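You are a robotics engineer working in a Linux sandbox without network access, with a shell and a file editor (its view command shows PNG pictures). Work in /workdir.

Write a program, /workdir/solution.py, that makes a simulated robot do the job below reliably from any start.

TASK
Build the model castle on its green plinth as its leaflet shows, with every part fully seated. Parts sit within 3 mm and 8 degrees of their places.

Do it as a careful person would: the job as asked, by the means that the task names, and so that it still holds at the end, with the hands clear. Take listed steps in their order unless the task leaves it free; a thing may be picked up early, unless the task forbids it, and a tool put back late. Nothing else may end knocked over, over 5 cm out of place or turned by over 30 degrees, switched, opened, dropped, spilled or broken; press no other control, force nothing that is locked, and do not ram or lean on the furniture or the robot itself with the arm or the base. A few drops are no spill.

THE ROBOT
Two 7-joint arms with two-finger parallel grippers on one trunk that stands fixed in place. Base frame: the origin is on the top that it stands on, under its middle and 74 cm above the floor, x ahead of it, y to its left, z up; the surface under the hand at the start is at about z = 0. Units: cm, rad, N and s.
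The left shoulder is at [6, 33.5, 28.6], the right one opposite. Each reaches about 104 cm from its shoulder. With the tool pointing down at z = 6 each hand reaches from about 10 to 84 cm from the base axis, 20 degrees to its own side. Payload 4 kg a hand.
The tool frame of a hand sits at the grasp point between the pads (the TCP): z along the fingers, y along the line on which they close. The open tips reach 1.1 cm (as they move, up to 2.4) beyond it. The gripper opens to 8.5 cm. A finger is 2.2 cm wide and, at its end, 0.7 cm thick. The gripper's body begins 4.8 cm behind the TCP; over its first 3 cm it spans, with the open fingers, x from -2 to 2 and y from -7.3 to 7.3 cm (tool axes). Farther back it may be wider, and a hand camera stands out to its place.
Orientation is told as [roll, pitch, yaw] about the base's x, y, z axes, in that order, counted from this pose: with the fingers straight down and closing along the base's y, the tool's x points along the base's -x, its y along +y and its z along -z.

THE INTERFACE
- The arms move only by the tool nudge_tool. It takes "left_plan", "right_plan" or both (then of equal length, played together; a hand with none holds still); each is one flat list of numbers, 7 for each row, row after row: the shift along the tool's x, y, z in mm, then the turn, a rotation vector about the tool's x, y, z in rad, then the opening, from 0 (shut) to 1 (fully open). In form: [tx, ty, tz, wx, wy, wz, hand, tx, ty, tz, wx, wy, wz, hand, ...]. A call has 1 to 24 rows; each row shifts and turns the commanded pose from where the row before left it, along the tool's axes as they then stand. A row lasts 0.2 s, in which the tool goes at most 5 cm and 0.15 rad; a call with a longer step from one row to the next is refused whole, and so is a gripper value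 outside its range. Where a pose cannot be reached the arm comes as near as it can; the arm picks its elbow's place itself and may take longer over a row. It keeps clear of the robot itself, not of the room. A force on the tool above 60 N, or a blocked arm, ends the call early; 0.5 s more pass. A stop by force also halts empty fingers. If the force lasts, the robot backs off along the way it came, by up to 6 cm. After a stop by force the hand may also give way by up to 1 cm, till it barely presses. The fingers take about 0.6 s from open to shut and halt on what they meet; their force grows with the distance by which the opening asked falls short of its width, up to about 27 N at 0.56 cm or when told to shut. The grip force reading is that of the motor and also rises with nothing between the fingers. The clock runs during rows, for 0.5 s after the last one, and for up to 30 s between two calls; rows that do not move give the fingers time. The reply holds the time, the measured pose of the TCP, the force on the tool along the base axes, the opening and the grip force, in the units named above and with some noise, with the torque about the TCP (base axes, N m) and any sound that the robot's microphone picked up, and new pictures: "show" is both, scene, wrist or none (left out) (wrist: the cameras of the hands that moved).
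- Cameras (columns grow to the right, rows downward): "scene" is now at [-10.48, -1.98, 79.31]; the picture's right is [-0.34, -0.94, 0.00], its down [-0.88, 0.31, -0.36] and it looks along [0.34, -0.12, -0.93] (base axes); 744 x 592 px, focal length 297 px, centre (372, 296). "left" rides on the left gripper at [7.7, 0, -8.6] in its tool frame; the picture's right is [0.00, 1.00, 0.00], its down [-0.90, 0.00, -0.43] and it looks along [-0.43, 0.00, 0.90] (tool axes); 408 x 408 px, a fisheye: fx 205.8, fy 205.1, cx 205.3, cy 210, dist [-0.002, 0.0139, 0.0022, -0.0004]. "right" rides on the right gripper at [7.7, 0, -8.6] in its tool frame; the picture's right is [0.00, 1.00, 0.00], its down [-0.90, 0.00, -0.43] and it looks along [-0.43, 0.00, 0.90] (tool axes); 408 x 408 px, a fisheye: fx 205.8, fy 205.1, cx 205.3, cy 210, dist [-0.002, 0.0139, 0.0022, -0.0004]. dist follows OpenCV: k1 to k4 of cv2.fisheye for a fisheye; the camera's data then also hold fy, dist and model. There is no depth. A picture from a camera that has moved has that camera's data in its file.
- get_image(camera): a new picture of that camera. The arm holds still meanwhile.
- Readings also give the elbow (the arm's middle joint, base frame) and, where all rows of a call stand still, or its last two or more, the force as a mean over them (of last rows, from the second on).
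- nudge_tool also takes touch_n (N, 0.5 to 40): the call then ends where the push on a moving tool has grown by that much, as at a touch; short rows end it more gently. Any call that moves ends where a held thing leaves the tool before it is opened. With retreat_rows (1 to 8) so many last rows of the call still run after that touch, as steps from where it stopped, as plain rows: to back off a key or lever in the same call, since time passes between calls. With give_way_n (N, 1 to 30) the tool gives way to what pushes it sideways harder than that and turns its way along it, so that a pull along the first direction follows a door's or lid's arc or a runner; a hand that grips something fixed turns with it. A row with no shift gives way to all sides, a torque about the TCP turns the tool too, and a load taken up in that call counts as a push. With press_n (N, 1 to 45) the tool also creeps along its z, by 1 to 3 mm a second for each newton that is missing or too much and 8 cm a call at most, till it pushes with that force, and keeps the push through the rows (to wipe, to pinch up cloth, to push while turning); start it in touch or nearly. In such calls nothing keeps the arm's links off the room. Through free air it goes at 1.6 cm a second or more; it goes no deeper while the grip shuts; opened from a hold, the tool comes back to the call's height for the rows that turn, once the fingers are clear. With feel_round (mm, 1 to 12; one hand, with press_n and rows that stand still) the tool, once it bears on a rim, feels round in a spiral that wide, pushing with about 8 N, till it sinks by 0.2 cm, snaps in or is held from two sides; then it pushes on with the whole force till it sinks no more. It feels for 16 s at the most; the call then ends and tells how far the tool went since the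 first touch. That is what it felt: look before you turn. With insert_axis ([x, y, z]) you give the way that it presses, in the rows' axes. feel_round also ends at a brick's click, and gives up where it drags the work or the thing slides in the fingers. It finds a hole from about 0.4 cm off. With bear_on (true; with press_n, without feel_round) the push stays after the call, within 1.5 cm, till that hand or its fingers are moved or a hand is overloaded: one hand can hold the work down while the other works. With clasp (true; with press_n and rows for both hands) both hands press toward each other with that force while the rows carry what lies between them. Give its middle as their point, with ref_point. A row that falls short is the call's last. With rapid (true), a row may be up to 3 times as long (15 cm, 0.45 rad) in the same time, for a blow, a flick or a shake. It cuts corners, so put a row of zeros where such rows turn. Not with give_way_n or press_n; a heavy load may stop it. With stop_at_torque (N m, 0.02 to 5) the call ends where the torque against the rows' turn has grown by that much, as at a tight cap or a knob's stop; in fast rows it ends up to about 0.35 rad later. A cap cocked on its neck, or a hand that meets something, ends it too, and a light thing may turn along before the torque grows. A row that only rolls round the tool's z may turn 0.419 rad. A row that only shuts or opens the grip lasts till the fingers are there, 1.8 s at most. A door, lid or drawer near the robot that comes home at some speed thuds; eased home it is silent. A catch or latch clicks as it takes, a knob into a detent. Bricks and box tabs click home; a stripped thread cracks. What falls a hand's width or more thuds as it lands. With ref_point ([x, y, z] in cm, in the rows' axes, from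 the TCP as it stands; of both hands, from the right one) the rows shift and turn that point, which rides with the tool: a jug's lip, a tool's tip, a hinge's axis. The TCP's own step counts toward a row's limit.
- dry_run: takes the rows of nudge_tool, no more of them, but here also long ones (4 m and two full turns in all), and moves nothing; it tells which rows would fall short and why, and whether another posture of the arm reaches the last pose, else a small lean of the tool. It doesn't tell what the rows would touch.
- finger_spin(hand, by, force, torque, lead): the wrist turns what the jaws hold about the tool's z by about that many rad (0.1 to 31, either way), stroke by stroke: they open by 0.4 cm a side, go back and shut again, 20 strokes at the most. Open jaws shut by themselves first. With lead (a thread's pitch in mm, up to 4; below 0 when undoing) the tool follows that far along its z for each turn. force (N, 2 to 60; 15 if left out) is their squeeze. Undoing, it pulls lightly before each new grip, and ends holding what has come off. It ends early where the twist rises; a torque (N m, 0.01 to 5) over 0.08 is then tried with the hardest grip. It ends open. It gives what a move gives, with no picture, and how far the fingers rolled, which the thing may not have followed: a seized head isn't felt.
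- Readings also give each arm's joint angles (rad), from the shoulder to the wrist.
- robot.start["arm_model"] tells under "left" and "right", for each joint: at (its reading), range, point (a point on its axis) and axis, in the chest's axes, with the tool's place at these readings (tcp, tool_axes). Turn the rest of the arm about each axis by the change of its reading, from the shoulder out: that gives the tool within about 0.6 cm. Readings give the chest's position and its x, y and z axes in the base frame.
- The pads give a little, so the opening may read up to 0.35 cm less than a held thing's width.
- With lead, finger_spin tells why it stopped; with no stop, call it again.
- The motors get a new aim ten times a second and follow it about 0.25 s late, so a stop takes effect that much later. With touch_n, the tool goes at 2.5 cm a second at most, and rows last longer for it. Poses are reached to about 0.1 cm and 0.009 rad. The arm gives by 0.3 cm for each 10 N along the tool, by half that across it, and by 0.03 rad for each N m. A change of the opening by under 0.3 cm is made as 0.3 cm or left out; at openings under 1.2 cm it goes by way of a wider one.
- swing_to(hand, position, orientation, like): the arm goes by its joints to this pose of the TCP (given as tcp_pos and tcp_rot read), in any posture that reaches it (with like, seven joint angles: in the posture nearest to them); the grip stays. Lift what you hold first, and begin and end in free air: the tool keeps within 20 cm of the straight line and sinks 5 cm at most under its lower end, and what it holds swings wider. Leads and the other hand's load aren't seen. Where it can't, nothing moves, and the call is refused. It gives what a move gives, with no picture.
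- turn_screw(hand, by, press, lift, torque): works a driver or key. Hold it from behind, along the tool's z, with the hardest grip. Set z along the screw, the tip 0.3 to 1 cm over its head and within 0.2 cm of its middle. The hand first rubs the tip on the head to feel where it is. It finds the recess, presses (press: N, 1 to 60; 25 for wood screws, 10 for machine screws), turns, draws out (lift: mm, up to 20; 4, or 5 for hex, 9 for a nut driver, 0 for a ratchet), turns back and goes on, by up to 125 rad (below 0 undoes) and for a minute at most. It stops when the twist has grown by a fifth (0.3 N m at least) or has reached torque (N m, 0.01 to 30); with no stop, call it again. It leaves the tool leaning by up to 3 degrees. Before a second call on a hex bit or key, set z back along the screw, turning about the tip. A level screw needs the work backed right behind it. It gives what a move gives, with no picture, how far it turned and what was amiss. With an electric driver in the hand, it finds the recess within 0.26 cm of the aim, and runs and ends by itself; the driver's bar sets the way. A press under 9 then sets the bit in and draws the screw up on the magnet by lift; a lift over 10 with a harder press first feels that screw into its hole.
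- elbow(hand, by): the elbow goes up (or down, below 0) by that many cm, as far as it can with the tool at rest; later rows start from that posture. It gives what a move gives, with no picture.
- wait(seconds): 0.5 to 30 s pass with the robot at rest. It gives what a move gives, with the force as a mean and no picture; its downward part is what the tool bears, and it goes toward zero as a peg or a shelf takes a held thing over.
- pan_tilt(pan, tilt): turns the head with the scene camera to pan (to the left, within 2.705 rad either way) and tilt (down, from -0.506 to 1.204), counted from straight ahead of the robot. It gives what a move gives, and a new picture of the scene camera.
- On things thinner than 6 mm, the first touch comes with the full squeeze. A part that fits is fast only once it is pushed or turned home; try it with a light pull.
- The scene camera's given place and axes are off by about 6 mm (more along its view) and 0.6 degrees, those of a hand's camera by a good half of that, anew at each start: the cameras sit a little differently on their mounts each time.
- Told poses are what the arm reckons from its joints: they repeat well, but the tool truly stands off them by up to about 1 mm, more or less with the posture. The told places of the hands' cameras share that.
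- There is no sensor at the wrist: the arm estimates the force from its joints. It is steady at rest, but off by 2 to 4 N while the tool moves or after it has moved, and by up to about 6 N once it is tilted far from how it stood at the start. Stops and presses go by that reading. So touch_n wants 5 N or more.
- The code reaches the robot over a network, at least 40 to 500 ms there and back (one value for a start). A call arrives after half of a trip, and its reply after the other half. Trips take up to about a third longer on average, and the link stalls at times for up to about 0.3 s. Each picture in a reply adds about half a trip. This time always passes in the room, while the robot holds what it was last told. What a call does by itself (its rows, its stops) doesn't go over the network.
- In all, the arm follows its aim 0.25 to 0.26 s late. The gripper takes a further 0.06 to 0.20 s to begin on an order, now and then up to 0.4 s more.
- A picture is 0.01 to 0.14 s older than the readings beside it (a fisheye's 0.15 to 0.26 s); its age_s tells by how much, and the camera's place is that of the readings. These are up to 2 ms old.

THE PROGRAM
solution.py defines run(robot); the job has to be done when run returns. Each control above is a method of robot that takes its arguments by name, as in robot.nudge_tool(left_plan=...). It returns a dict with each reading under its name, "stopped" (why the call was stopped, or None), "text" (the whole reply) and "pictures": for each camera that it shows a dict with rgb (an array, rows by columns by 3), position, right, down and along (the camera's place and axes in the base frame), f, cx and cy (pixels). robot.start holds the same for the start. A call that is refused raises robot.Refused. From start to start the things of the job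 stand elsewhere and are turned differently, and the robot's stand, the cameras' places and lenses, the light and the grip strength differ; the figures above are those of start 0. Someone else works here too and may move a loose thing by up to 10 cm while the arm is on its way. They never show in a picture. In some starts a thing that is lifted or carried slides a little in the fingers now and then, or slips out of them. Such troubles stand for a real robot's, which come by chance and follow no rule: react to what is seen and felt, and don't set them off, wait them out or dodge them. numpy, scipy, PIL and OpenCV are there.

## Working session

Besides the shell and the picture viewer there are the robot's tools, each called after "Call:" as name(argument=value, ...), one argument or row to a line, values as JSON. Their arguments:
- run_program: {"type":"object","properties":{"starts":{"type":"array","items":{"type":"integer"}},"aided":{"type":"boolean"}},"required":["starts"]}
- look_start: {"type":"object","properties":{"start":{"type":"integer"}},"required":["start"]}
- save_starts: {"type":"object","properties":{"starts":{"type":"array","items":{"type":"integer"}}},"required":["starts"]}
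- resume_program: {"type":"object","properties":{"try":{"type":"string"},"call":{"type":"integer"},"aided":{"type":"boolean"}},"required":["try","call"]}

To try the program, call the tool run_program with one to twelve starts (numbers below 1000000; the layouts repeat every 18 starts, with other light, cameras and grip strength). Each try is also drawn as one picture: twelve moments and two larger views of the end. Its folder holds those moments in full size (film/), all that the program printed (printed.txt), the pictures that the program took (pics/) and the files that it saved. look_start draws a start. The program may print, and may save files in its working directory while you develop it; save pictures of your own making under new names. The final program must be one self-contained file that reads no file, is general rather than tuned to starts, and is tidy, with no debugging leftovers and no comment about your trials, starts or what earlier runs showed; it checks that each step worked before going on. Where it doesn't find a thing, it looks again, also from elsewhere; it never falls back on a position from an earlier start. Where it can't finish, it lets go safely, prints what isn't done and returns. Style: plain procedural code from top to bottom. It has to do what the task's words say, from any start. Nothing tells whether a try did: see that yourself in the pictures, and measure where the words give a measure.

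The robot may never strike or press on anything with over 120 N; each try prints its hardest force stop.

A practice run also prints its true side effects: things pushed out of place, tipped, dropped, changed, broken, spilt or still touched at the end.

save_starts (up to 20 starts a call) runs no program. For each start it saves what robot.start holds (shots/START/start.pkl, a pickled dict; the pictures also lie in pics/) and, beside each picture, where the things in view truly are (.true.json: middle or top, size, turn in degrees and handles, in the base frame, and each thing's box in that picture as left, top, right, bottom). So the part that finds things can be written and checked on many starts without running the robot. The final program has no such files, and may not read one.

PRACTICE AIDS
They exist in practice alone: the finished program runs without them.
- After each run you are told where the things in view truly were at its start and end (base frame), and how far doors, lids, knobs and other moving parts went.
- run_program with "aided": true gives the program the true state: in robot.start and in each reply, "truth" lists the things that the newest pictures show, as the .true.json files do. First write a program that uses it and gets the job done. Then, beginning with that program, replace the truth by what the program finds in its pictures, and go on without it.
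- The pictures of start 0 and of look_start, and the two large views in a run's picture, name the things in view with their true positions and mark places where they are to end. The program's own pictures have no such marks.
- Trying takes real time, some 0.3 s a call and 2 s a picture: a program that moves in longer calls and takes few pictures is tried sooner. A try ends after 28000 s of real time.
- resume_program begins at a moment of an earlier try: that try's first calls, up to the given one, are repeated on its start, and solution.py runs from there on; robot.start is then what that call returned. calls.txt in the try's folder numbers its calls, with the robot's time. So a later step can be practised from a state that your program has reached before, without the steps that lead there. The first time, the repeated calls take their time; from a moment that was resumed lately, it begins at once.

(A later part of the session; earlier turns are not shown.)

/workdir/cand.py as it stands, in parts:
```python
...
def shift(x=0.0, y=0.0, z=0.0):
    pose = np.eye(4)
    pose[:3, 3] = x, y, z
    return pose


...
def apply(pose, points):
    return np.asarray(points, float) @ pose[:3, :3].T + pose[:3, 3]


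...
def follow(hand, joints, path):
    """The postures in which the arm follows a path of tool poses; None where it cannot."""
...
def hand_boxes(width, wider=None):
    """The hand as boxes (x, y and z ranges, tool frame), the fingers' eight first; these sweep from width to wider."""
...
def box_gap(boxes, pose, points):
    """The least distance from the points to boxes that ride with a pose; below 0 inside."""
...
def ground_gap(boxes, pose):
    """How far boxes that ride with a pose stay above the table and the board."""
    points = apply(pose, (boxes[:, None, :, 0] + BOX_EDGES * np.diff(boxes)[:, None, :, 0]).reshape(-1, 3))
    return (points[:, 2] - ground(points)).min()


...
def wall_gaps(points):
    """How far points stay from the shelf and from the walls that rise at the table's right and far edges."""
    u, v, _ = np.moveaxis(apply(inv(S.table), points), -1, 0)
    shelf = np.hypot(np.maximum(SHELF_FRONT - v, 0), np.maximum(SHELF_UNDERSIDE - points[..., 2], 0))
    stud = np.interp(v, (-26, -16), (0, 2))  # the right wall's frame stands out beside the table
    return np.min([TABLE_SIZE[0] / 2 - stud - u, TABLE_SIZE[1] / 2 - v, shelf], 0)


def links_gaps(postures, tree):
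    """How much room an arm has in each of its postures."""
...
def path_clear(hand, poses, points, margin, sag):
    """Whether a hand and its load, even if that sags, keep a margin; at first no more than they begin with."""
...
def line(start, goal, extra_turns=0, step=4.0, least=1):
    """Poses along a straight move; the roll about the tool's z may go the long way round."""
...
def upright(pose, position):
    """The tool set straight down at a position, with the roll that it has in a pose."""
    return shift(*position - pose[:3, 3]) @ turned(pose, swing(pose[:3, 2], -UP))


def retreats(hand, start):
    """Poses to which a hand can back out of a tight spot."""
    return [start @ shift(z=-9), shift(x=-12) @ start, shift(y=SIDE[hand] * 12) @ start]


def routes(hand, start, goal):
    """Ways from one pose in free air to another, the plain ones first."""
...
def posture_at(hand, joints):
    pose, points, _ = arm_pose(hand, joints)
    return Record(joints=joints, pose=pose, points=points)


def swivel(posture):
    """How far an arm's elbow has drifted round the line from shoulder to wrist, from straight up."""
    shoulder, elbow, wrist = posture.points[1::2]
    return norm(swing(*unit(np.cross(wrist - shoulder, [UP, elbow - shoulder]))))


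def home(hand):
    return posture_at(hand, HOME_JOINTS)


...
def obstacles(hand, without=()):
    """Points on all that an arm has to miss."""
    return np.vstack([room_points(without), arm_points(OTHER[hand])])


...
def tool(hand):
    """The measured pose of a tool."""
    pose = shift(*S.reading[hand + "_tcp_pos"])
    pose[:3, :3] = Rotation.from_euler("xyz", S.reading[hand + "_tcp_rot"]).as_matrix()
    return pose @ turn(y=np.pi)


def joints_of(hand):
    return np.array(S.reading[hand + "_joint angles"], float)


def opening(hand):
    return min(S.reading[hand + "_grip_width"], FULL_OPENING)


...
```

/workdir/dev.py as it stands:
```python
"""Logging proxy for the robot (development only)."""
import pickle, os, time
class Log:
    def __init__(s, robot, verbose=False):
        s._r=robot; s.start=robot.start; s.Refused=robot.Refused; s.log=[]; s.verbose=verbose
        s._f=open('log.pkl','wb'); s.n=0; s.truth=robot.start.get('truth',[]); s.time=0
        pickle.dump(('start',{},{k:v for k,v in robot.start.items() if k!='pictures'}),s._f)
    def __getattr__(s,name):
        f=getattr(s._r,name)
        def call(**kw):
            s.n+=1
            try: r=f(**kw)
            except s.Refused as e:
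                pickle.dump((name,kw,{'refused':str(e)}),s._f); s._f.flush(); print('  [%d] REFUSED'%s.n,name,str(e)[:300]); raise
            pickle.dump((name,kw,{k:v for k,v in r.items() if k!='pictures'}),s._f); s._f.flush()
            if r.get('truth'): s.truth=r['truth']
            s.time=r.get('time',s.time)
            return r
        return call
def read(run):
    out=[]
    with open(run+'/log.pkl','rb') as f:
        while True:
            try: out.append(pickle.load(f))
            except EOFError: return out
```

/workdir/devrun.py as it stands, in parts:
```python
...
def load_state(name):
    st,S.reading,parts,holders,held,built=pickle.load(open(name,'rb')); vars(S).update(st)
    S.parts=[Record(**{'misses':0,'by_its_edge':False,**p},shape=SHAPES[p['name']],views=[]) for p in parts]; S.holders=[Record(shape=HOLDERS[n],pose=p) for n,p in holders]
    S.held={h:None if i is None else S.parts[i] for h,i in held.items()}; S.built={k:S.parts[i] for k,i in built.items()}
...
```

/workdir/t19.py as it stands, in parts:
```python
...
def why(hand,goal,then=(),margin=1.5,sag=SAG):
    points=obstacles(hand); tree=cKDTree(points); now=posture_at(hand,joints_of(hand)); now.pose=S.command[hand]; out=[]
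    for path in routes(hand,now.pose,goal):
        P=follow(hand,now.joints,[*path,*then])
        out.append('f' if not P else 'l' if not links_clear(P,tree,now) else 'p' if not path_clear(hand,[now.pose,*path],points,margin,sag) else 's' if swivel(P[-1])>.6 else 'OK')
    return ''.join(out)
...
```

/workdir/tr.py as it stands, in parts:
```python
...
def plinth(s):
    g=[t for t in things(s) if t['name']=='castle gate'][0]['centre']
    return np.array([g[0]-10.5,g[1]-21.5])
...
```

Call:
run_program(
  starts=[255,256,259,260,261,265,267,269],
  aided=true,
)

```text
start 255: the program ran to its end; ended at 1509 s after 671 calls; force stops 0; side effects: none; picture: runs/033_start255/film.png
truly, at the start (base frame, cm): long castle wall middle [51.4, -15.2, 0.6], turned -90.0 degrees; short castle wall middle [16.5, -4.2, 2.3], turned 103.0 degrees; short castle wall middle [33.9, -39.7, 0.6], turned -6.0 degrees; castle gate middle [41.0, 23.0, 4.2], turned -90.0 degrees; portcullis middle [32.5, -18.5, 4.6], turned -90.0 degrees; gatehouse top middle [50.6, 39.5, 1.3], turned 105.0 degrees; grey tower foot middle [40.8, 40.7, 2.8], turned -124.0 degrees; white turret middle [15.9, 29.0, 2.7], turned 23.0 degrees; blue turret roof middle [20.8, 39.1, 3.0], turned -54.0 degrees; grey tower foot middle [45.3, 10.3, 3.1], turned -105.0 degrees; white turret middle [18.4, 10.3, 3.1], turned -17.0 degrees; blue turret roof middle [31.5, 35.3, 3.0], turned -90.0 degrees; castle keep middle [23.4, -43.2, 2.0], turned 7.0 degrees; keep battlement middle [49.6, -31.2, 2.1], turned -157.0 degrees; red flag middle [41.5, -33.5, 3.5], turned -90.0 degrees; castle leaflet middle [63.4, 1.2, 13.3], turned -89.0 degrees
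truly, at the end (base frame, cm): long castle wall middle [35.6, 1.5, 3.9], turned -90.0 degrees; short castle wall middle [32.1, 9.5, 3.9], turned 0.0 degrees; short castle wall middle [32.1, -6.5, 3.9], turned -180.0 degrees; castle gate middle [26.9, 1.5, 4.9], turned -90.0 degrees; portcullis middle [27.0, 1.5, 5.3], turned 90.0 degrees; gatehouse top middle [26.9, 1.5, 8.4], turned -90.0 degrees; grey tower foot middle [26.9, -6.4, 4.4], turned 149.0 degrees; white turret middle [26.9, -6.4, 8.0], turned 120.0 degrees; blue turret roof middle [27.0, 9.6, 11.5], turned 70.0 degrees; grey tower foot middle [26.9, 9.5, 4.4], turned -142.0 degrees; white turret middle [27.0, 9.6, 8.0], turned -108.0 degrees; blue turret roof middle [26.9, -6.3, 11.5], turned -90.0 degrees; castle keep middle [31.7, 1.6, 5.7], turned -90.0 degrees; keep battlement middle [31.7, 1.6, 10.4], turned 180.0 degrees; red flag middle [31.6, 0.5, 12.9], turned -91.0 degrees
The castle is built.
built 15 calls 671 real 1724

start 256: the program ran to its end; ended at 1594 s after 757 calls; force stops 0; side effects: none; picture: runs/033_start256/film.png
truly, at the start (base frame, cm): long castle wall middle [42.3, -8.3, 3.2], turned -153.0 degrees; short castle wall middle [15.9, 11.8, 2.8], turned 3.0 degrees; short castle wall middle [38.4, -18.0, 3.2], turned -149.0 degrees; castle gate middle [41.0, 33.0, 4.2], turned -90.0 degrees; portcullis middle [32.5, -8.5, 4.6], turned -90.0 degrees; gatehouse top middle [32.2, 37.0, 2.5], turned -42.0 degrees; grey tower foot middle [18.7, 27.3, 3.1], turned -51.0 degrees; white turret middle [21.3, 37.5, 3.1], turned -144.0 degrees; blue turret roof middle [24.4, 49.4, 3.0], turned 82.0 degrees; grey tower foot middle [43.2, 17.8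, 3.1], turned 129.0 degrees; white turret middle [48.5, 40.7, 3.1], turned -55.0 degrees; blue turret roof middle [33.0, 49.3, 3.0], turned 67.0 degrees; castle keep middle [24.2, -25.5, 5.0], turned 165.0 degrees; keep battlement middle [47.6, -20.2, 2.3], turned -21.0 degrees; red flag middle [41.5, -23.5, 3.5], turned -90.0 degrees; castle parts board middle [33.5, 11.5, 1.2], turned -90.0 degrees
truly, at the end (base frame, cm): long castle wall middle [35.6, 11.5, 3.9], turned 90.0 degrees; short castle wall middle [32.1, 19.5, 3.9], turned 0.0 degrees; short castle wall middle [32.1, 3.5, 3.9], turned 180.0 degrees; castle gate middle [26.9, 11.5, 4.9], turned 90.0 degrees; portcullis middle [26.9, 11.5, 5.3], turned 90.0 degrees; gatehouse top middle [26.9, 11.6, 8.4], turned -91.0 degrees; grey tower foot middle [26.9, 19.5, 4.4], turned 163.0 degrees; white turret middle [26.8, 3.5, 8.0], turned 6.0 degrees; blue turret roof middle [26.8, 3.5, 11.5], turned 66.0 degrees; grey tower foot middle [26.8, 3.5, 4.4], turned 146.0 degrees; white turret middle [26.9, 19.6, 8.0], turned -145.0 degrees; blue turret roof middle [26.9, 19.6, 11.5], turned -22.0 degrees; castle keep middle [31.6, 11.5, 5.7], turned -90.0 degrees; keep battlement middle [31.7, 11.6, 10.4], turned -90.0 degrees; red flag middle [31.6, 10.5, 12.9], turned -93.0 degrees
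short wall: the short wall does not go in
gate: the gate has slid in the left hand
gate: the gate has slipped out of the left hand
The castle is built.
built 15 calls 757 real 1878

start 259: the program ran to its end; ended at 1950 s after 846 calls; force stops 0; side effects: none; picture: runs/033_start259/film.png
truly, at the start (base frame, cm): long castle wall middle [36.5, -10.0, 3.2], turned -90.0 degrees; short castle wall middle [15.7, -10.1, 3.2], turned -121.0 degrees; short castle wall middle [19.2, -30.1, 0.6], turned 4.0 degrees; castle gate middle [36.0, 33.0, 4.2], turned -90.0 degrees; portcullis middle [27.5, -8.5, 4.6], turned -90.0 degrees; gatehouse top middle [17.3, 50.5, 2.3], turned 116.0 degrees; grey tower foot middle [10.8, 15.0, 2.6], turned -88.0 degrees; white turret middle [4.4, 6.3, 2.2], turned -136.0 degrees; blue turret roof middle [42.6, 38.6, 3.0], turned -101.0 degrees; grey tower foot middle [27.1, 27.3, 3.1], turned 81.0 degrees; white turret middle [31.8, 47.6, 3.1], turned -48.0 degrees; blue turret roof middle [23.6, 50.6, 2.8], turned 85.0 degrees; castle keep middle [40.1, -32.5, 2.0], turned 176.0 degrees; keep battlement middle [45.5, -19.5, 2.0], turned -152.0 degrees; castle leaflet middle [57.2, 7.9, 13.3], turned -87.0 degrees; castle plinth middle [25.5, 11.5, 2.0], turned -90.0 degrees
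truly, at the end (base frame, cm): long castle wall middle [30.6, 11.5, 3.9], turned -90.0 degrees; short castle wall middle [27.2, 19.5, 3.9], turned 180.0 degrees; short castle wall middle [27.1, 3.5, 3.9], turned 0.0 degrees; castle gate middle [22.0, 11.5, 4.9], turned 90.0 degrees; portcullis middle [22.0, 11.5, 5.3], turned 90.0 degrees; gatehouse top middle [22.0, 11.5, 8.4], turned 90.0 degrees; grey tower foot middle [22.0, 3.5, 4.4], turned -172.0 degrees; white turret middle [22.0, 3.5, 8.0], turned 99.0 degrees; blue turret roof middle [22.0, 19.4, 11.5], turned 4.0 degrees; grey tower foot middle [21.9, 19.5, 4.4], turned -50.0 degrees; white turret middle [22.0, 19.4, 8.0], turned 102.0 degrees; blue turret roof middle [22.0, 3.6, 11.5], turned -82.0 degrees; castle keep middle [26.7, 11.5, 5.7], turned 180.0 degrees; keep battlement middle [26.7, 11.5, 10.4], turned 180.0 degrees; red flag middle [26.7, 10.4, 12.9], turned -90.0 degrees
short wall: the short wall has slid in the right hand
short wall: the short wall has slipped out of the left hand
long wall: the long wall has slid in the left hand
long wall: the long wall has slipped out of the left hand
The castle is built.
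built 15 calls 846 real 2094

start 260: the program ran to its end; ended at 1816 s after 808 calls; force stops 0; side effects: none; picture: runs/033_start260/film.png
truly, at the start (base frame, cm): long castle wall middle [43.4, 8.7, 3.2], turned -80.0 degrees; short castle wall middle [19.5, -4.6, 3.2], turned -134.0 degrees; short castle wall middle [42.2, -11.0, 3.2], turned 109.0 degrees; castle gate middle [36.0, 38.0, 4.2], turned -90.0 degrees; portcullis middle [27.5, -3.5, 4.6], turned -90.0 degrees; gatehouse top middle [42.2, 39.8, 2.5], turned 105.0 degrees; grey tower foot middle [18.1, 32.0, 3.1], turned 2.0 degrees; white turret middle [22.7, 45.1, 3.1], turned -70.0 degrees; blue turret roof middle [14.2, 52.3, 3.0], turned 63.0 degrees; grey tower foot middle [27.8, 32.8, 3.1], turned -21.0 degrees; white turret middle [4.5, 23.4, 2.2], turned -16.0 degrees; blue turret roof middle [23.2, 56.1, 2.7], turned 118.0 degrees; castle keep middle [13.9, 3.3, 5.0], turned 108.0 degrees; keep battlement middle [12.2, 13.1, 2.1], turned 69.0 degrees; red flag middle [36.5, -18.5, 3.5], turned -90.0 degrees; castle leaflet middle [58.7, 14.3, 13.3], turned -90.0 degrees
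truly, at the end (base frame, cm): long castle wall middle [30.6, 16.5, 3.9], turned -90.0 degrees; short castle wall middle [27.1, 8.5, 3.9], turned -179.0 degrees; short castle wall middle [27.1, 24.5, 3.9], turned 0.0 degrees; castle gate middle [21.9, 16.5, 4.9], turned 90.0 degrees; portcullis middle [21.8, 16.5, 5.3], turned 90.0 degrees; gatehouse top middle [21.8, 16.4, 8.4], turned 90.0 degrees; grey tower foot middle [21.9, 8.5, 4.4], turned 78.0 degrees; white turret middle [21.9, 24.4, 8.0], turned -119.0 degrees; blue turret roof middle [21.9, 8.4, 11.5], turned -161.0 degrees; grey tower foot middle [21.9, 24.4, 4.4], turned -155.0 degrees; white turret middle [21.9, 8.4, 8.0], turned 79.0 degrees; blue turret roof middle [21.9, 24.4, 11.5], turned 128.0 degrees; castle keep middle [26.7, 16.5, 5.7], turned -90.0 degrees; keep battlement middle [26.6, 16.5, 10.4], turned 90.0 degrees; red flag middle [26.6, 15.4, 12.9], turned -93.0 degrees
tower foot: the right hand did not get there: no way
tower foot: the tower foot has slid in the right hand
turret: the turret has slid in the left hand
flag: the flag has slipped out of the right hand
The castle is built.
built 15 calls 808 real 2119

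start 261: the program ran to its end; ended at 1536 s after 689 calls; force stops 0; side effects: none; picture: runs/033_start261/film.png
truly, at the start (base frame, cm): long castle wall middle [42.2, 6.9, 3.2], turned 79.0 degrees; short castle wall middle [13.3, -1.2, 3.2], turned -13.0 degrees; short castle wall middle [18.9, -34.6, 0.6], turned -165.0 degrees; castle gate middle [36.0, 28.0, 4.2], turned -90.0 degrees; portcullis middle [27.5, -13.5, 4.6], turned -90.0 degrees; gatehouse top middle [32.9, 43.9, 2.5], turned -15.0 degrees; grey tower foot middle [22.8, 43.5, 3.1], turned -2.0 degrees; white turret middle [17.1, 35.0, 3.1], turned -166.0 degrees; blue turret roof middle [43.4, 33.1, 3.0], turned 133.0 degrees; grey tower foot middle [40.5, 19.3, 3.1], turned 173.0 degrees; white turret middle [13.2, 6.7, 3.1], turned 141.0 degrees; blue turret roof middle [13.1, 43.7, 2.8], turned 154.0 degrees; castle keep middle [14.6, -22.2, 5.0], turned -19.0 degrees; keep battlement middle [45.2, -19.6, 2.0], turned 64.0 degrees; red flag middle [36.5, -28.6, 3.5], turned -90.0 degrees; castle leaflet middle [57.0, 6.4, 13.3], turned -92.0 degrees
truly, at the end (base frame, cm): long castle wall middle [30.6, 6.5, 3.9], turned -90.0 degrees; short castle wall middle [27.1, 14.5, 3.9], turned -180.0 degrees; short castle wall middle [27.1, -1.5, 3.9], turned 0.0 degrees; castle gate middle [21.9, 6.6, 4.9], turned -90.0 degrees; portcullis middle [21.9, 6.6, 5.3], turned 90.0 degrees; gatehouse top middle [22.0, 6.6, 8.4], turned 90.0 degrees; grey tower foot middle [21.9, -1.5, 4.4], turned -170.0 degrees; white turret middle [21.9, -1.5, 8.0], turned -31.0 degrees; blue turret roof middle [21.9, 14.6, 11.5], turned 43.0 degrees; grey tower foot middle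 [22.0, 14.5, 4.4], turned 48.0 degrees; white turret middle [21.9, 14.5, 8.0], turned 50.0 degrees; blue turret roof middle [21.9, -1.5, 11.5], turned 62.0 degrees; castle keep middle [26.8, 6.5, 5.7], turned 90.0 degrees; keep battlement middle [26.7, 6.6, 10.4], turned 0.0 degrees; red flag middle [26.7, 5.5, 12.9], turned -90.0 degrees
The castle is built.
built 15 calls 689 real 1764

start 265: the program ran to its end; ended at 1412 s after 650 calls; force stops 0; side effects: none; picture: runs/033_start265/film.png
truly, at the start (base frame, cm): long castle wall middle [46.3, -9.7, 3.2], turned 86.0 degrees; short castle wall middle [45.1, -22.7, 3.2], turned -114.0 degrees; short castle wall middle [37.1, -17.7, 3.2], turned 127.0 degrees; castle gate middle [41.0, 33.0, 4.2], turned -90.0 degrees; portcullis middle [32.5, -8.5, 4.6], turned -90.0 degrees; gatehouse top middle [47.2, 36.5, 2.5], turned 26.0 degrees; grey tower foot middle [16.2, 11.9, 2.7], turned -111.0 degrees; white turret middle [19.9, 30.7, 3.1], turned 39.0 degrees; blue turret roof middle [25.5, 49.4, 3.0], turned -23.0 degrees; grey tower foot middle [45.0, 11.3, 3.1], turned -11.0 degrees; white turret middle [31.5, 37.5, 3.1], turned -90.0 degrees; blue turret roof middle [33.7, 44.4, 3.0], turned 17.0 degrees; castle keep middle [25.9, -32.2, 2.0], turned -25.0 degrees; keep battlement middle [18.9, -26.5, 2.0], turned 156.0 degrees; red flag middle [41.5, -23.5, 3.5], turned -90.0 degrees; castle leaflet middle [61.4, 9.8, 13.3], turned -87.0 degrees
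truly, at the end (base frame, cm): long castle wall middle [35.7, 11.6, 3.9], turned -90.0 degrees; short castle wall middle [32.1, 3.5, 3.9], turned -180.0 degrees; short castle wall middle [32.1, 19.6, 3.9], turned 0.0 degrees; castle gate middle [27.0, 11.6, 4.9], turned -90.0 degrees; portcullis middle [27.0, 11.6, 5.3], turned 90.0 degrees; gatehouse top middle [27.0, 11.5, 8.4], turned -90.0 degrees; grey tower foot middle [26.9, 3.5, 4.4], turned -89.0 degrees; white turret middle [26.9, 3.5, 8.0], turned -100.0 degrees; blue turret roof middle [26.9, 3.5, 11.5], turned -38.0 degrees; grey tower foot middle [27.0, 19.6, 4.4], turned -121.0 degrees; white turret middle [26.9, 19.6, 8.0], turned -134.0 degrees; blue turret roof middle [26.9, 19.6, 11.5], turned -72.0 degrees; castle keep middle [31.7, 11.5, 5.7], turned 0.0 degrees; keep battlement middle [31.7, 11.6, 10.4], turned -90.0 degrees; red flag middle [31.8, 10.5, 12.9], turned -87.0 degrees
keep: the keep has slid in the right hand
gate: the gate has slid in the left hand
The castle is built.
built 15 calls 650 real 1645

start 267: the program ran to its end; ended at 233 s after 120 calls; force stops 0; side effects: none; picture: runs/033_start267/film.png
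truly, at the start (base frame, cm): long castle wall middle [42.5, -6.5, 3.2], turned -32.0 degrees; short castle wall middle [14.7, -26.6, 0.6], turned 108.0 degrees; short castle wall middle [26.3, -10.5, 3.2], turned 85.0 degrees; castle gate middle [41.0, 33.0, 4.2], turned -90.0 degrees; portcullis middle [32.5, -8.5, 4.6], turned -90.0 degrees; gatehouse top middle [48.2, 38.6, 2.5], turned -119.0 degrees; grey tower foot middle [46.8, 46.6, 3.1], turned -28.0 degrees; white turret middle [19.6, 36.5, 3.1], turned 167.0 degrees; blue turret roof middle [20.2, 45.1, 3.0], turned 23.0 degrees; grey tower foot middle [31.5, 29.5, 3.1], turned -90.0 degrees; white turret middle [35.2, 36.5, 3.1], turned -123.0 degrees; blue turret roof middle [34.8, 46.4, 3.0], turned 9.0 degrees; castle keep middle [46.7, -19.4, 5.0], turned 164.0 degrees; keep battlement middle [17.2, -10.7, 2.1], turned 60.0 degrees; red flag middle [41.5, -23.6, 3.5], turned -90.0 degrees; castle plinth middle [30.5, 11.5, 2.0], turned -90.0 degrees
truly, at the end (base frame, cm): long castle wall middle [42.5, -6.5, 3.2], turned -32.0 degrees; short castle wall middle [14.7, -26.6, 0.6], turned 108.0 degrees; short castle wall middle [26.3, -10.5, 3.2], turned 85.0 degrees; castle gate middle [41.0, 33.0, 4.2], turned -90.0 degrees; portcullis middle [32.5, -8.5, 4.6], turned -90.0 degrees; gatehouse top middle [48.2, 38.6, 2.5], turned -119.0 degrees; grey tower foot middle [46.8, 46.6, 3.1], turned -28.0 degrees; white turret middle [19.6, 36.5, 3.1], turned 167.0 degrees; blue turret roof middle [20.2, 45.1, 3.0], turned 23.0 degrees; grey tower foot middle [31.5, 29.5, 3.1], turned -90.0 degrees; white turret middle [35.2, 36.5, 3.1], turned -123.0 degrees; blue turret roof middle [34.8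, 46.4, 3.0], turned 9.0 degrees; castle keep middle [46.7, -19.4, 5.0], turned 164.0 degrees; keep battlement middle [17.2, -10.7, 2.1], turned 60.0 degrees; red flag middle [41.5, -23.6, 3.5], turned -90.0 degrees
Nothing is built: the right hand did not get there: no way
built 0 calls 120 real 267

start 269: the program ran to its end; ended at 638 s after 301 calls; force stops 0; side effects: none; picture: runs/033_start269/film.png
truly, at the start (base frame, cm): long castle wall middle [44.9, -10.6, 3.2], turned -66.0 degrees; short castle wall middle [37.8, -26.2, 3.2], turned -63.0 degrees; short castle wall middle [37.3, -17.2, 3.2], turned 87.0 degrees; castle gate middle [41.0, 33.0, 4.2], turned -90.0 degrees; portcullis middle [32.5, -8.5, 4.6], turned -90.0 degrees; gatehouse top middle [49.6, 41.7, 2.4], turned -178.0 degrees; grey tower foot middle [18.8, 25.5, 3.1], turned 84.0 degrees; white turret middle [23.8, 34.0, 3.1], turned -90.0 degrees; blue turret roof middle [18.5, 49.5, 2.7], turned -73.0 degrees; grey tower foot middle [46.0, 16.6, 3.1], turned -112.0 degrees; white turret middle [35.0, 37.7, 3.1], turned -7.0 degrees; blue turret roof middle [45.4, 50.6, 2.8], turned 50.0 degrees; castle keep middle [20.5, -24.8, 5.0], turned -142.0 degrees; keep battlement middle [26.6, -17.8, 2.3], turned 110.0 degrees; red flag middle [41.5, -23.6, 3.5], turned -90.0 degrees; castle plinth middle [30.5, 11.5, 2.0], turned -90.0 degrees
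truly, at the end (base frame, cm): long castle wall middle [35.6, 11.5, 3.9], turned 90.0 degrees; short castle wall middle [32.1, 3.5, 3.9], turned -180.0 degrees; short castle wall middle [32.1, 19.5, 3.9], turned 0.0 degrees; castle gate middle [26.9, 11.5, 4.9], turned -90.0 degrees; portcullis middle [9.0, 9.0, 0.2], turned 165.0 degrees; gatehouse top middle [49.6, 41.7, 2.4], turned -178.0 degrees; grey tower foot middle [18.8, 25.5, 3.1], turned 84.0 degrees; white turret middle [23.8, 34.0, 3.1], turned -90.0 degrees; blue turret roof middle [18.5, 49.5, 2.7], turned -73.0 degrees; grey tower foot middle [46.0, 16.6, 3.1], turned -112.0 degrees; white turret middle [35.0, 37.7, 3.1], turned -7.0 degrees; blue turret roof middle [45.4, 50.6, 2.8], turned 50.0 degrees; castle keep middle [31.7, 11.5, 5.7], turned -90.0 degrees; keep battlement middle [26.6, -17.8, 2.3], turned 110.0 degrees; red flag middle [41.5, -23.6, 3.5], turned -90.0 degrees
short wall: the short wall has slid in the right hand
portcullis: the portcullis has slipped out of the right hand
portcullis: the left hand did not get there: no way
Not done: portcullis, gatehouse top, tower foot, tower foot, turret, turret, roof, roof, battlement, flag
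built 5 calls 301 real 845
```

```bash
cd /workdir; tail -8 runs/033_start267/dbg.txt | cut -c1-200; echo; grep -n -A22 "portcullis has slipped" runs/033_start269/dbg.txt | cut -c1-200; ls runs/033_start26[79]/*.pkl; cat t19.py
```

```text
  28  124 | elbow left [-0.24 0.58 0.57 1.69 -0.61 0.86 1.09]
  44  144 | elbow left [-0.02 0.52 0.69 1.84 -0.30 1.15 -2.83]
  49  155 | elbow left [-0.79 0.79 -0.75 1.42 0.44 1.35 2.62]
  52  158 | elbow left [-0.45 0.96 -0.38 0.88 0.23 1.56 2.78]
  67  174 | elbow left [0.03 0.55 -0.69 1.82 0.33 1.15 2.80]
  91  219 | elbow right [1.63 0.48 0.78 1.93 -0.33 1.12 -2.78]
  94  225 | elbow right [1.28 0.59 0.67 1.70 -0.28 1.19 -2.62]
 120  266 | TROUBLE the right hand did not get there: no way

118: 295  769 | TROUBLE the portcullis has slipped out of the right hand
119- 296  771 | elbow left [0.38 0.51 0.79 1.57 -0.58 1.97 1.68]
120- 297  773 | TROUBLE the left hand did not get there: no way
121- 297  775 | TROUBLE the left hand did not get there: no way
122- 297  776 | TROUBLE the left hand did not get there: no way
123- 297  778 | TROUBLE the left hand did not get there: no way
124- 297  780 | TROUBLE the left hand did not get there: no way
125- 297  781 | TROUBLE the left hand did not get there: no way
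126- 297  783 | TROUBLE the left hand did not get there: no way
127- 297  785 | TROUBLE the left hand did not get there: no way
128- 297  786 | TROUBLE the left hand did not get there: no way
129- 297  788 | TROUBLE the left hand did not get there: no way
130- 297  790 | TROUBLE the left hand did not get there: no way
131- 297  792 | TROUBLE the left hand did not get there: no way
132- 297  794 | TROUBLE the left hand did not get there: no way
133- 297  795 | TROUBLE the left hand did not get there: no way
134- 297  797 | TROUBLE the left hand did not get there: no way
135- 297  799 | TROUBLE the left hand did not get there: no way
136- 297  800 | TROUBLE the left hand did not get there: no way
137- 297  802 | TROUBLE the left hand did not get there: no way
138- 297  804 | TROUBLE the left hand did not get there: no way
139- 297  806 | TROUBLE the left hand did not get there: no way
140- 297  808 | TROUBLE the left hand did not get there: no way
runs/033_start267/log.pkl
runs/033_start267/state120.pkl
runs/033_start269/log.pkl
runs/033_start269/state184.pkl
runs/033_start269/state295.pkl
runs/033_start269/state297.pkl
from rv import *
np.set_printoptions(precision=2,suppress=True,linewidth=200)
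D.dbg=lambda *a,**k:None
prepare()
def why(hand,goal,then=(),margin=1.5,sag=SAG):
    points=obstacles(hand); tree=cKDTree(points); now=posture_at(hand,joints_of(hand)); now.pose=S.command[hand]; out=[]
    for path in routes(hand,now.pose,goal):
        P=follow(hand,now.joints,[*path,*then])
        out.append('f' if not P else 'l' if not links_clear(P,tree,now) else 'p' if not path_clear(hand,[now.pose,*path],points,margin,sag) else 's' if swivel(P[-1])>.6 else 'OK')
    return ''.join(out)
if __name__=='__main__':
    load_state('runs/027_start45/state102.pkl')
    for h in HANDS: print(h,tool(h)[:3,3],tool(h)[:3,1],joints_of(h),swivel(posture_at(h,joints_of(h))),S.held[h] and S.held[h].name)
    hand='right' if S.held['right'] else 'left'; o=OTHER[hand]
    def lf(hand,eye,target):
        aim = turn(*swing(-UP, unit(target - eye))); goals = [aim @ pointing_down((0, 0, 0), roll) @ turn(y=CLEAR_VIEW) for roll in np.arange(12) * np.pi / 6]
        goals = [shift(*eye - apply(goal, S.camera_place[hand])) @ goal for goal in goals]
        points, boxes = obstacles(hand), hand_boxes(opening(hand)); tree = cKDTree(points); out=''
        for g in goals:
            out+='b' if min(box_gap(boxes, g, points), ground_gap(boxes, g)) <= 2.9 else 'r' if not reach(hand,g) else 'l' if not reach(hand,g,tree) else '['+why(hand,g)[:12]+']'
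        print((eye-target).round(),out)
    D.look_from=lf; S.held[hand].pose=tool(hand)@S.held[hand].in_hand; side_view(hand)
    load_state('runs/027_start46/state125.pkl'); part=S.held['right']
    skyline = max([PLINTH_TOP + 1] + [apply(p.pose, p.shape.skin)[:, 2].max() for p in S.built.values()])
    goal=seat_of(14)@inv(part.in_hand); print(joints_of('right'),goal[:3,3],goal[:3,0],why('right',shift(z=skyline+SAG+1.5-seat_of(14)[2,3])@goal,[goal,goal@shift(z=-5)],1.0))
```

```bash
cd /workdir && cat > t37.py <<'E'
from t19 import *
def state(f,hand):
    load_state(f); print(f,'plinth',S.plinth[:3,3])
    for h in HANDS:
        p=posture_at(h,joints_of(h)); print(' ',h,'tcp',tool(h)[:3,3],'z',tool(h)[:3,2],'J',joints_of(h),'sw %.2f'%swivel(p),'elbow',p.points[3],'wrist',p.points[5],'gap %.2f'%links_gaps([p],cKDTree(obstacles(h)))[0], 'hand gap %.2f'%box_gap(hand_boxes(opening(h)),tool(h),obstacles(h)))
    print('  range',S.arm_model[hand]['range'].T)
    st=S.command[hand]; goal=home(hand).pose
    print('  park',why(hand,posture_at(hand,PARKED_JOINTS).pose))
    for n,stop in (('home',goal),('up',upright(st,goal[:3,3])),*[('ret',r) for r in retreats(hand,st)]): print('  ',n,why(hand,stop,sag=0))
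    points,now=obstacles(hand),joints_of(hand)
    for joints in (HOME_JOINTS,PARKED_JOINTS):
        way=[posture_at(hand,b) for b in np.linspace(now,joints,12)]
        print('  swing',links_gaps(way,cKDTree(points)),path_clear(hand,[p.pose for p in way],points,2.9,SAG))
state('runs/033_start267/state120.pkl','right')
state('runs/033_start269/state297.pkl','left')
import dev
for r,a in (('033_start267',114),('033_start269',289)):
    L=dev.read('runs/'+r)
    for i in range(a,min(a+10,len(L))):
        n,k,x=L[i]; print(i,n,[ (q,len(v)//7) for q,v in k.items() if 'plan' in q],x.get('stopped'),[x.get(h+'_tcp_pos') for h in HANDS])
E
python3 t37.py 2>&1 | cut -c1-260
```

```text
runs/033_start267/state120.pkl plinth [31.2 11.8  2.2]
  left tcp [35.64 32.91 60.33] z [ 0.47  0.   -0.88] J [ 0.23 -0.26  0.12  1.2   0.08  1.71 -0.07] sw 0.10 elbow [-4.24 36.01 69.26] wrist [21.1  32.92 87.62] gap 4.57 hand gap 3.00
  right tcp [ 18.6  -37.35  29.94] z [-0.6   0.07 -0.8 ] J [ 0.15  0.11  0.4   2.    0.05  1.69 -2.32] sw 0.05 elbow [ 10.73 -32.87  70.37] wrist [ 37.14 -39.43  54.63] gap 1.97 hand gap 3.40
  range [[-3.05 -2.2  -3.05  0.03 -3.05 -2.04 -3.05]
 [ 3.05  2.2   3.05  2.53  3.05  2.04  3.05]]
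  park pffpffpffpfffffffffffffflfflff
   home pffpffpffpfffffffffffpffpfflff
   up ffffffffffffffffffffffffffffff
   ret pffpffpffpfffffffffffpffpfflff
   ret pffpffpffpfffffffffffpffpfllff
   ret lfflfflfflffffffffffflfflfflff
  swing [1.97 4.15 5.97 7.87 8.56 8.58 8.61 8.63 8.66 8.69 8.72 8.75] False
  swing [1.97 2.28 2.65 3.07 3.55 4.08 4.63 5.23 5.89 6.56 4.84 4.62] False
runs/033_start269/state297.pkl plinth [30.47 11.57  2.22]
  left tcp [36.23 24.36 32.1 ] z [-0.51 -0.47 -0.72] J [ 0.09  0.44  0.33  1.56 -0.49  1.87  1.5 ] sw 0.15 elbow [24.02 32.   66.61] wrist [52.08 39.04 54.29] gap 3.44 hand gap 4.55
  right tcp [26.84 11.57 22.69] z [ 0. -0. -1.] J [ 0.74  0.58 -0.65  1.45  0.37  1.23  0.13] sw 0.39 elbow [ 23.35 -18.03  63.88] wrist [26.84 11.51 53.68] gap 2.82 hand gap 4.55
  range [[-3.05 -2.2  -3.05  0.03 -3.05 -2.04 -3.05]
 [ 3.05  2.2   3.05  2.53  3.05  2.04  3.05]]
  park lfflfflfflfflfflfflfffffpfffff
   home lfflfflfflfflfflfflffffflfffff
   up lfflfflfflfflfflfflffffflfffff
   ret ffffffffffffffffffffffffffffff
   ret pffpffpffpfflfflfflfffffpfffff
   ret ffffffffffffffffffffffffffffff
  swing [ 3.44  3.59  3.76  3.92  4.08  4.24  4.42  4.6   4.52  2.99  1.39 -0.73] False
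  swing [ 3.44  1.41 -1.71 -2.34 -0.14  2.42  5.29  7.71  9.94 12.44 15.2   4.65] True
114 nudge_tool [('right_plan', 4)] None [[35.62, 32.91, 60.34], [58.54, -35.23, 15.91]]
115 get_image [] None [None, None]
116 nudge_tool [('right_plan', 14)] None [[35.63, 32.91, 60.33], [11.51, -10.15, 14.93]]
117 get_image [] None [None, None]
118 nudge_tool [('right_plan', 9)] None [[35.64, 32.91, 60.33], [18.57, -37.3, 15.48]]
119 get_image [] None [None, None]
120 nudge_tool [('right_plan', 4)] None [[35.64, 32.91, 60.33], [18.6, -37.35, 29.94]]
289 nudge_tool [('right_plan', 24)] None [[35.81, 32.77, 60.35], [27.16, 9.94, 22.41]]
290 nudge_tool [('right_plan', 2)] None [[35.81, 32.77, 60.35], [26.83, 11.59, 22.69]]
291 get_image [] None [None, None]
292 nudge_tool [('left_plan', 19)] None [[33.25, 19.65, 21.95], [26.84, 11.57, 22.67]]
293 get_image [] None [None, None]
294 nudge_tool [('left_plan', 19)] stopped in row 3 (right hand): the held thing left the tool; the commanded pose is now the measured one [[33.69, 21.96, 28.52], [26.84, 11.58, 22.68]]
295 wait [] None [[33.68, 21.96, 28.52], [26.84, 11.57, 22.69]]
296 nudge_tool [('left_plan', 10)] None [[36.18, 24.34, 32.1], [26.84, 11.57, 22.68]]
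297 elbow [] None [[36.23, 24.36, 32.1], [26.84, 11.57, 22.69]]
298 elbow [] None [[36.22, 24.35, 32.09], [26.84, 11.57, 22.69]]
```

```bash
cd /workdir && cat > t38.py <<'E'
from t19 import *
load_state('runs/033_start267/state120.pkl'); hand='right'; pts=obstacles(hand); st=S.command[hand]; b=hand_boxes(opening(hand))
print(S.table[:3,3],np.degrees(np.arctan2(S.table[1,0],S.table[0,0])), S.leaflet[:3,3])
for goal in (home(hand).pose,shift(y=12)@st,st@shift(z=-9),posture_at(hand,PARKED_JOINTS).pose):
    P=[st,*line(st,goal)]
    print(goal[:3,3],'wall',np.array([wall_gaps(apply(p,HAND_POINTS)).min()-2 for p in P]),'box',np.array([box_gap(b,p,pts) for p in P]))
E
python3 t38.py | cut -c1-400
```

```text
[31.2 11.8  2.2] -91.71887338539243 [54.71 11.77  0.42]
[ 35.7  -14.62  26.13] wall [ 1.71  1.8   1.99  2.3   2.73  3.3   4.01  4.87  5.87  7.03  8.33  9.78 11.36 13.06 14.88 16.8  17.5  18.18 18.96 19.83 20.81 21.89 23.07 24.34 25.7 ] box [3.38 3.61 3.94 4.36 4.86 5.35 6.   3.   3.   3.   3.   3.   3.   3.   3.   3.   3.   3.   3.   3.   3.   3.   3.   3.   3.  ]
[ 18.59 -25.33  29.97] wall [ 1.71  5.71  9.71 13.7 ] box [3.38 3.87 5.65 7.83]
[ 24.   -37.93  37.14] wall [1.71 1.56 1.42 1.27] box [3.38 3.   3.   3.  ]
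[ 35.77 -32.85  60.33] wall [ 1.71  1.11  0.6   0.19 -0.11 -0.29 -0.35 -0.28 -0.07  0.26  0.73  1.33  2.05  2.9   3.85  4.9   6.04  6.04  6.01  6.06  6.2   6.42] box [3.38 3.78 4.23 3.   3.   3.   3.   3.   3.   3.   3.   3.   3.   3.   3.   3.   3.   3.   3.   3.   3.   3.  ]
```

```bash
cd /workdir && cat >> t38.py <<'E'
now=posture_at(hand,joints_of(hand)); now.pose=st
for path in list(routes(hand,st,home(hand).pose))[:3]:
    P=follow(hand,now.joints,path); print(len(path),bool(P),np.array([wall_gaps(apply(p,HAND_POINTS)).min()-2 for p in path[:12]]),path_clear(hand,[st,*path],pts,1.5,0))
print(why(hand,home(hand).pose,sag=0))
way=[posture_at(hand,b) for b in np.linspace(joints_of(hand),HOME_JOINTS,12)]
print(np.array([wall_gaps(apply(p.pose,HAND_POINTS)).min()-2 for p in way]),np.array([box_gap(b,p.pose,pts) for p in way]))
E
python3 t38.py | tail -5| cut -c1-400
```

```text
24 True [ 1.8   1.99  2.3   2.73  3.3   4.01  4.87  5.87  7.03  8.33  9.78 11.36] False
24 False [ 2.9   3.55  4.3   5.16  6.12  7.19  8.36  9.63 11.   12.45 13.99 15.6 ] True
70 False [ 1.12  0.64  0.28  0.06 -0.01  0.07  0.31  0.71  1.27  1.99  2.86  3.86] False
pffpffpffpfffffffffffpffpfflff
[ 1.71  1.24  1.33  2.25  4.08  6.83 10.45 14.29 16.2  18.75 21.93 25.7 ] [3.39 4.57 6.51 3.   3.   3.   3.   3.   3.   3.   3.   3.  ]
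```

```bash
cd /workdir && cat > t38.py <<'E'
from t19 import *
load_state('runs/033_start267/state120.pkl'); hand='right'; pts=obstacles(hand); st=S.command[hand]; b=hand_boxes(opening(hand))
path=list(routes(hand,st,home(hand).pose))[0]; P=[st,*path]
for k,(p,q) in enumerate(zip(P,P[1:])):
    m=shift(*(p[:3,3]-q[:3,3])/2)@q
    print(k,q[:3,3],[ '%.2f %.2f %.2f'%(wall_gaps(apply(x,HAND_POINTS)).min()-2,box_gap(b,x,pts),ground_gap(b,x)) for x in (m,q)])
    if k>3: break
E
python3 t38.py | cut -c1-400
```

```text
0 [ 19.3  -36.39  29.81] ['1.32 3.33 26.50', '1.80 3.61 26.42']
1 [ 20.01 -35.44  29.65] ['1.51 3.62 26.25', '1.99 3.94 26.17']
2 [ 20.72 -34.49  29.49] ['1.82 3.99 26.06', '2.30 4.36 25.98']
3 [ 21.44 -33.55  29.33] ['2.25 4.44 25.92', '2.73 4.86 25.84']
4 [ 22.15 -32.6   29.17] ['2.82 4.96 25.84', '3.30 5.35 25.76']
```

```bash
cd /workdir && cat fake.py devinit.py; grep -n "def go_home" -A45 src/40_arm.py | head -5
```

```text
"""Kinematic stand-in for the robot (development only); exec() after build.load."""
from tr import start as _start
class FakeRobot:
    class Refused(Exception): pass
    def __init__(s,n):
        s.start=_start(n); s.r={k:v for k,v in s.start.items() if k!='pictures'}; s.calls=0; s.rows=0
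        s.q={h:np.array(s.start[h+'_joint angles']) for h in HANDS}; s.cmd={}
        for h in HANDS:
            p=shift(*s.r[h+'_tcp_pos']); p[:3,:3]=Rotation.from_euler('xyz',s.r[h+'_tcp_rot']).as_matrix(); s.cmd[h]=p@turn(y=np.pi)
    def nudge_tool(s,**kw):
        s.calls+=1; s.r=dict(s.r); s.r['stopped']=None; s.r['text']=''
        for h in HANDS:
            if h+'_plan' not in kw: continue
            R=np.array(kw[h+'_plan']).reshape(-1,7); assert len(R)<=24; s.rows+=len(R)
            for r in R:
                assert norm(r[:3])<=50 and norm(r[3:6])<=.15,r
                g=s.cmd[h]@shift(*r[:3]/10)@turn(*r[3:6]); globals().update(JOINT_MARGIN=0); P=follow(h,s.q[h],[g]); globals().update(JOINT_MARGIN=.08)
                if P is None: s.r['text']='out of reach'; break
                s.cmd[h]=g; s.q[h]=P[0].joints
            s.r[h+'_tcp_pos']=s.cmd[h][:3,3].copy(); s.r[h+'_tcp_rot']=Rotation.from_matrix((s.cmd[h]@turn(y=-np.pi))[:3,:3]).as_euler('xyz')
            s.r[h+'_joint angles']=s.q[h]; s.r[h+'_grip_width']=R[-1,6]*8.5
        return s.r
    def swing_to(s,hand,position,orientation,like):
        h=hand; s.swings=getattr(s,'swings',0)+1; s.calls+=1; s.r=dict(s.r)
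        s.q[h]=np.array(like); s.cmd[h]=arm_pose(h,s.q[h])[0]; s.r[h+'_tcp_pos']=np.array(position); s.r[h+'_tcp_rot']=orientation; s.r[h+'_joint angles']=s.q[h]; return s.r
    def elbow(s,hand,by):
        h=hand; s.elbows=getattr(s,'elbows',0)+1; q=s.q[h]; Z=[]
        for _ in range(100):
            pose,points,axes=arm_pose(h,q); n=np.linalg.svd(np.vstack([np.cross(axes,pose[:3,3]-points).T,axes.T]))[2][-1]
            q=max((q+.03*k*n for k in (1,-1)),key=lambda q:arm_pose(h,q)[1][3,2]); Z.append((q,arm_pose(h,q)[1][3,2]))
        q=next(q for q,z in Z if z>Z[-1][1]-.5); P=follow(h,q,[s.cmd[h]])
        if P: s.q[h]=P[0].joints; s.r=dict(s.r); s.r[h+'_joint angles']=s.q[h]
        return s.r
    def get_image(s,camera): return {}
    def pan_tilt(s,**k): return s.r
from tr import things as _things, plinth as _plinth
import pickle
TRUE={'short castle wall':'short wall','long castle wall':'long wall','castle keep':'keep','castle gate':'gate','portcullis':'portcullis','gatehouse top':'gatehouse top','grey tower foot':'tower foot','white turret':'turret','blue turret roof':'roof','keep battlement':'battlement','red flag':'flag'}
REF=pickle.load(open('/workdir/cache/ref.pkl','rb'))
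def dev_start(robot, s, parts=True):
    begin(robot)
    p=_plinth(s); S.table=S.plinth=shift(p[0],p[1],2.2)@turn(z=-np.pi/2)
    S.leaflet=S.plinth@shift(0,22.5,-1.8)@turn(x=-0.523)
    if parts: S.parts=[Record(name=n,pose=p,shape=SHAPES[n]) for n,p in REF[s]]
357:def go_home(hand):
358-    """Brings an arm back to the posture that all plans start from, or as near to that as it safely can."""
359-    goal, start = home(hand).pose, S.command[hand]
360-    higher = [shift(z=z - start[2, 3]) @ start for z in (30, 22) if z > start[2, 3] + 1]
361-    for stop in (goal, upright(start, goal[:3, 3]), *higher, *retreats(hand, start)):
```

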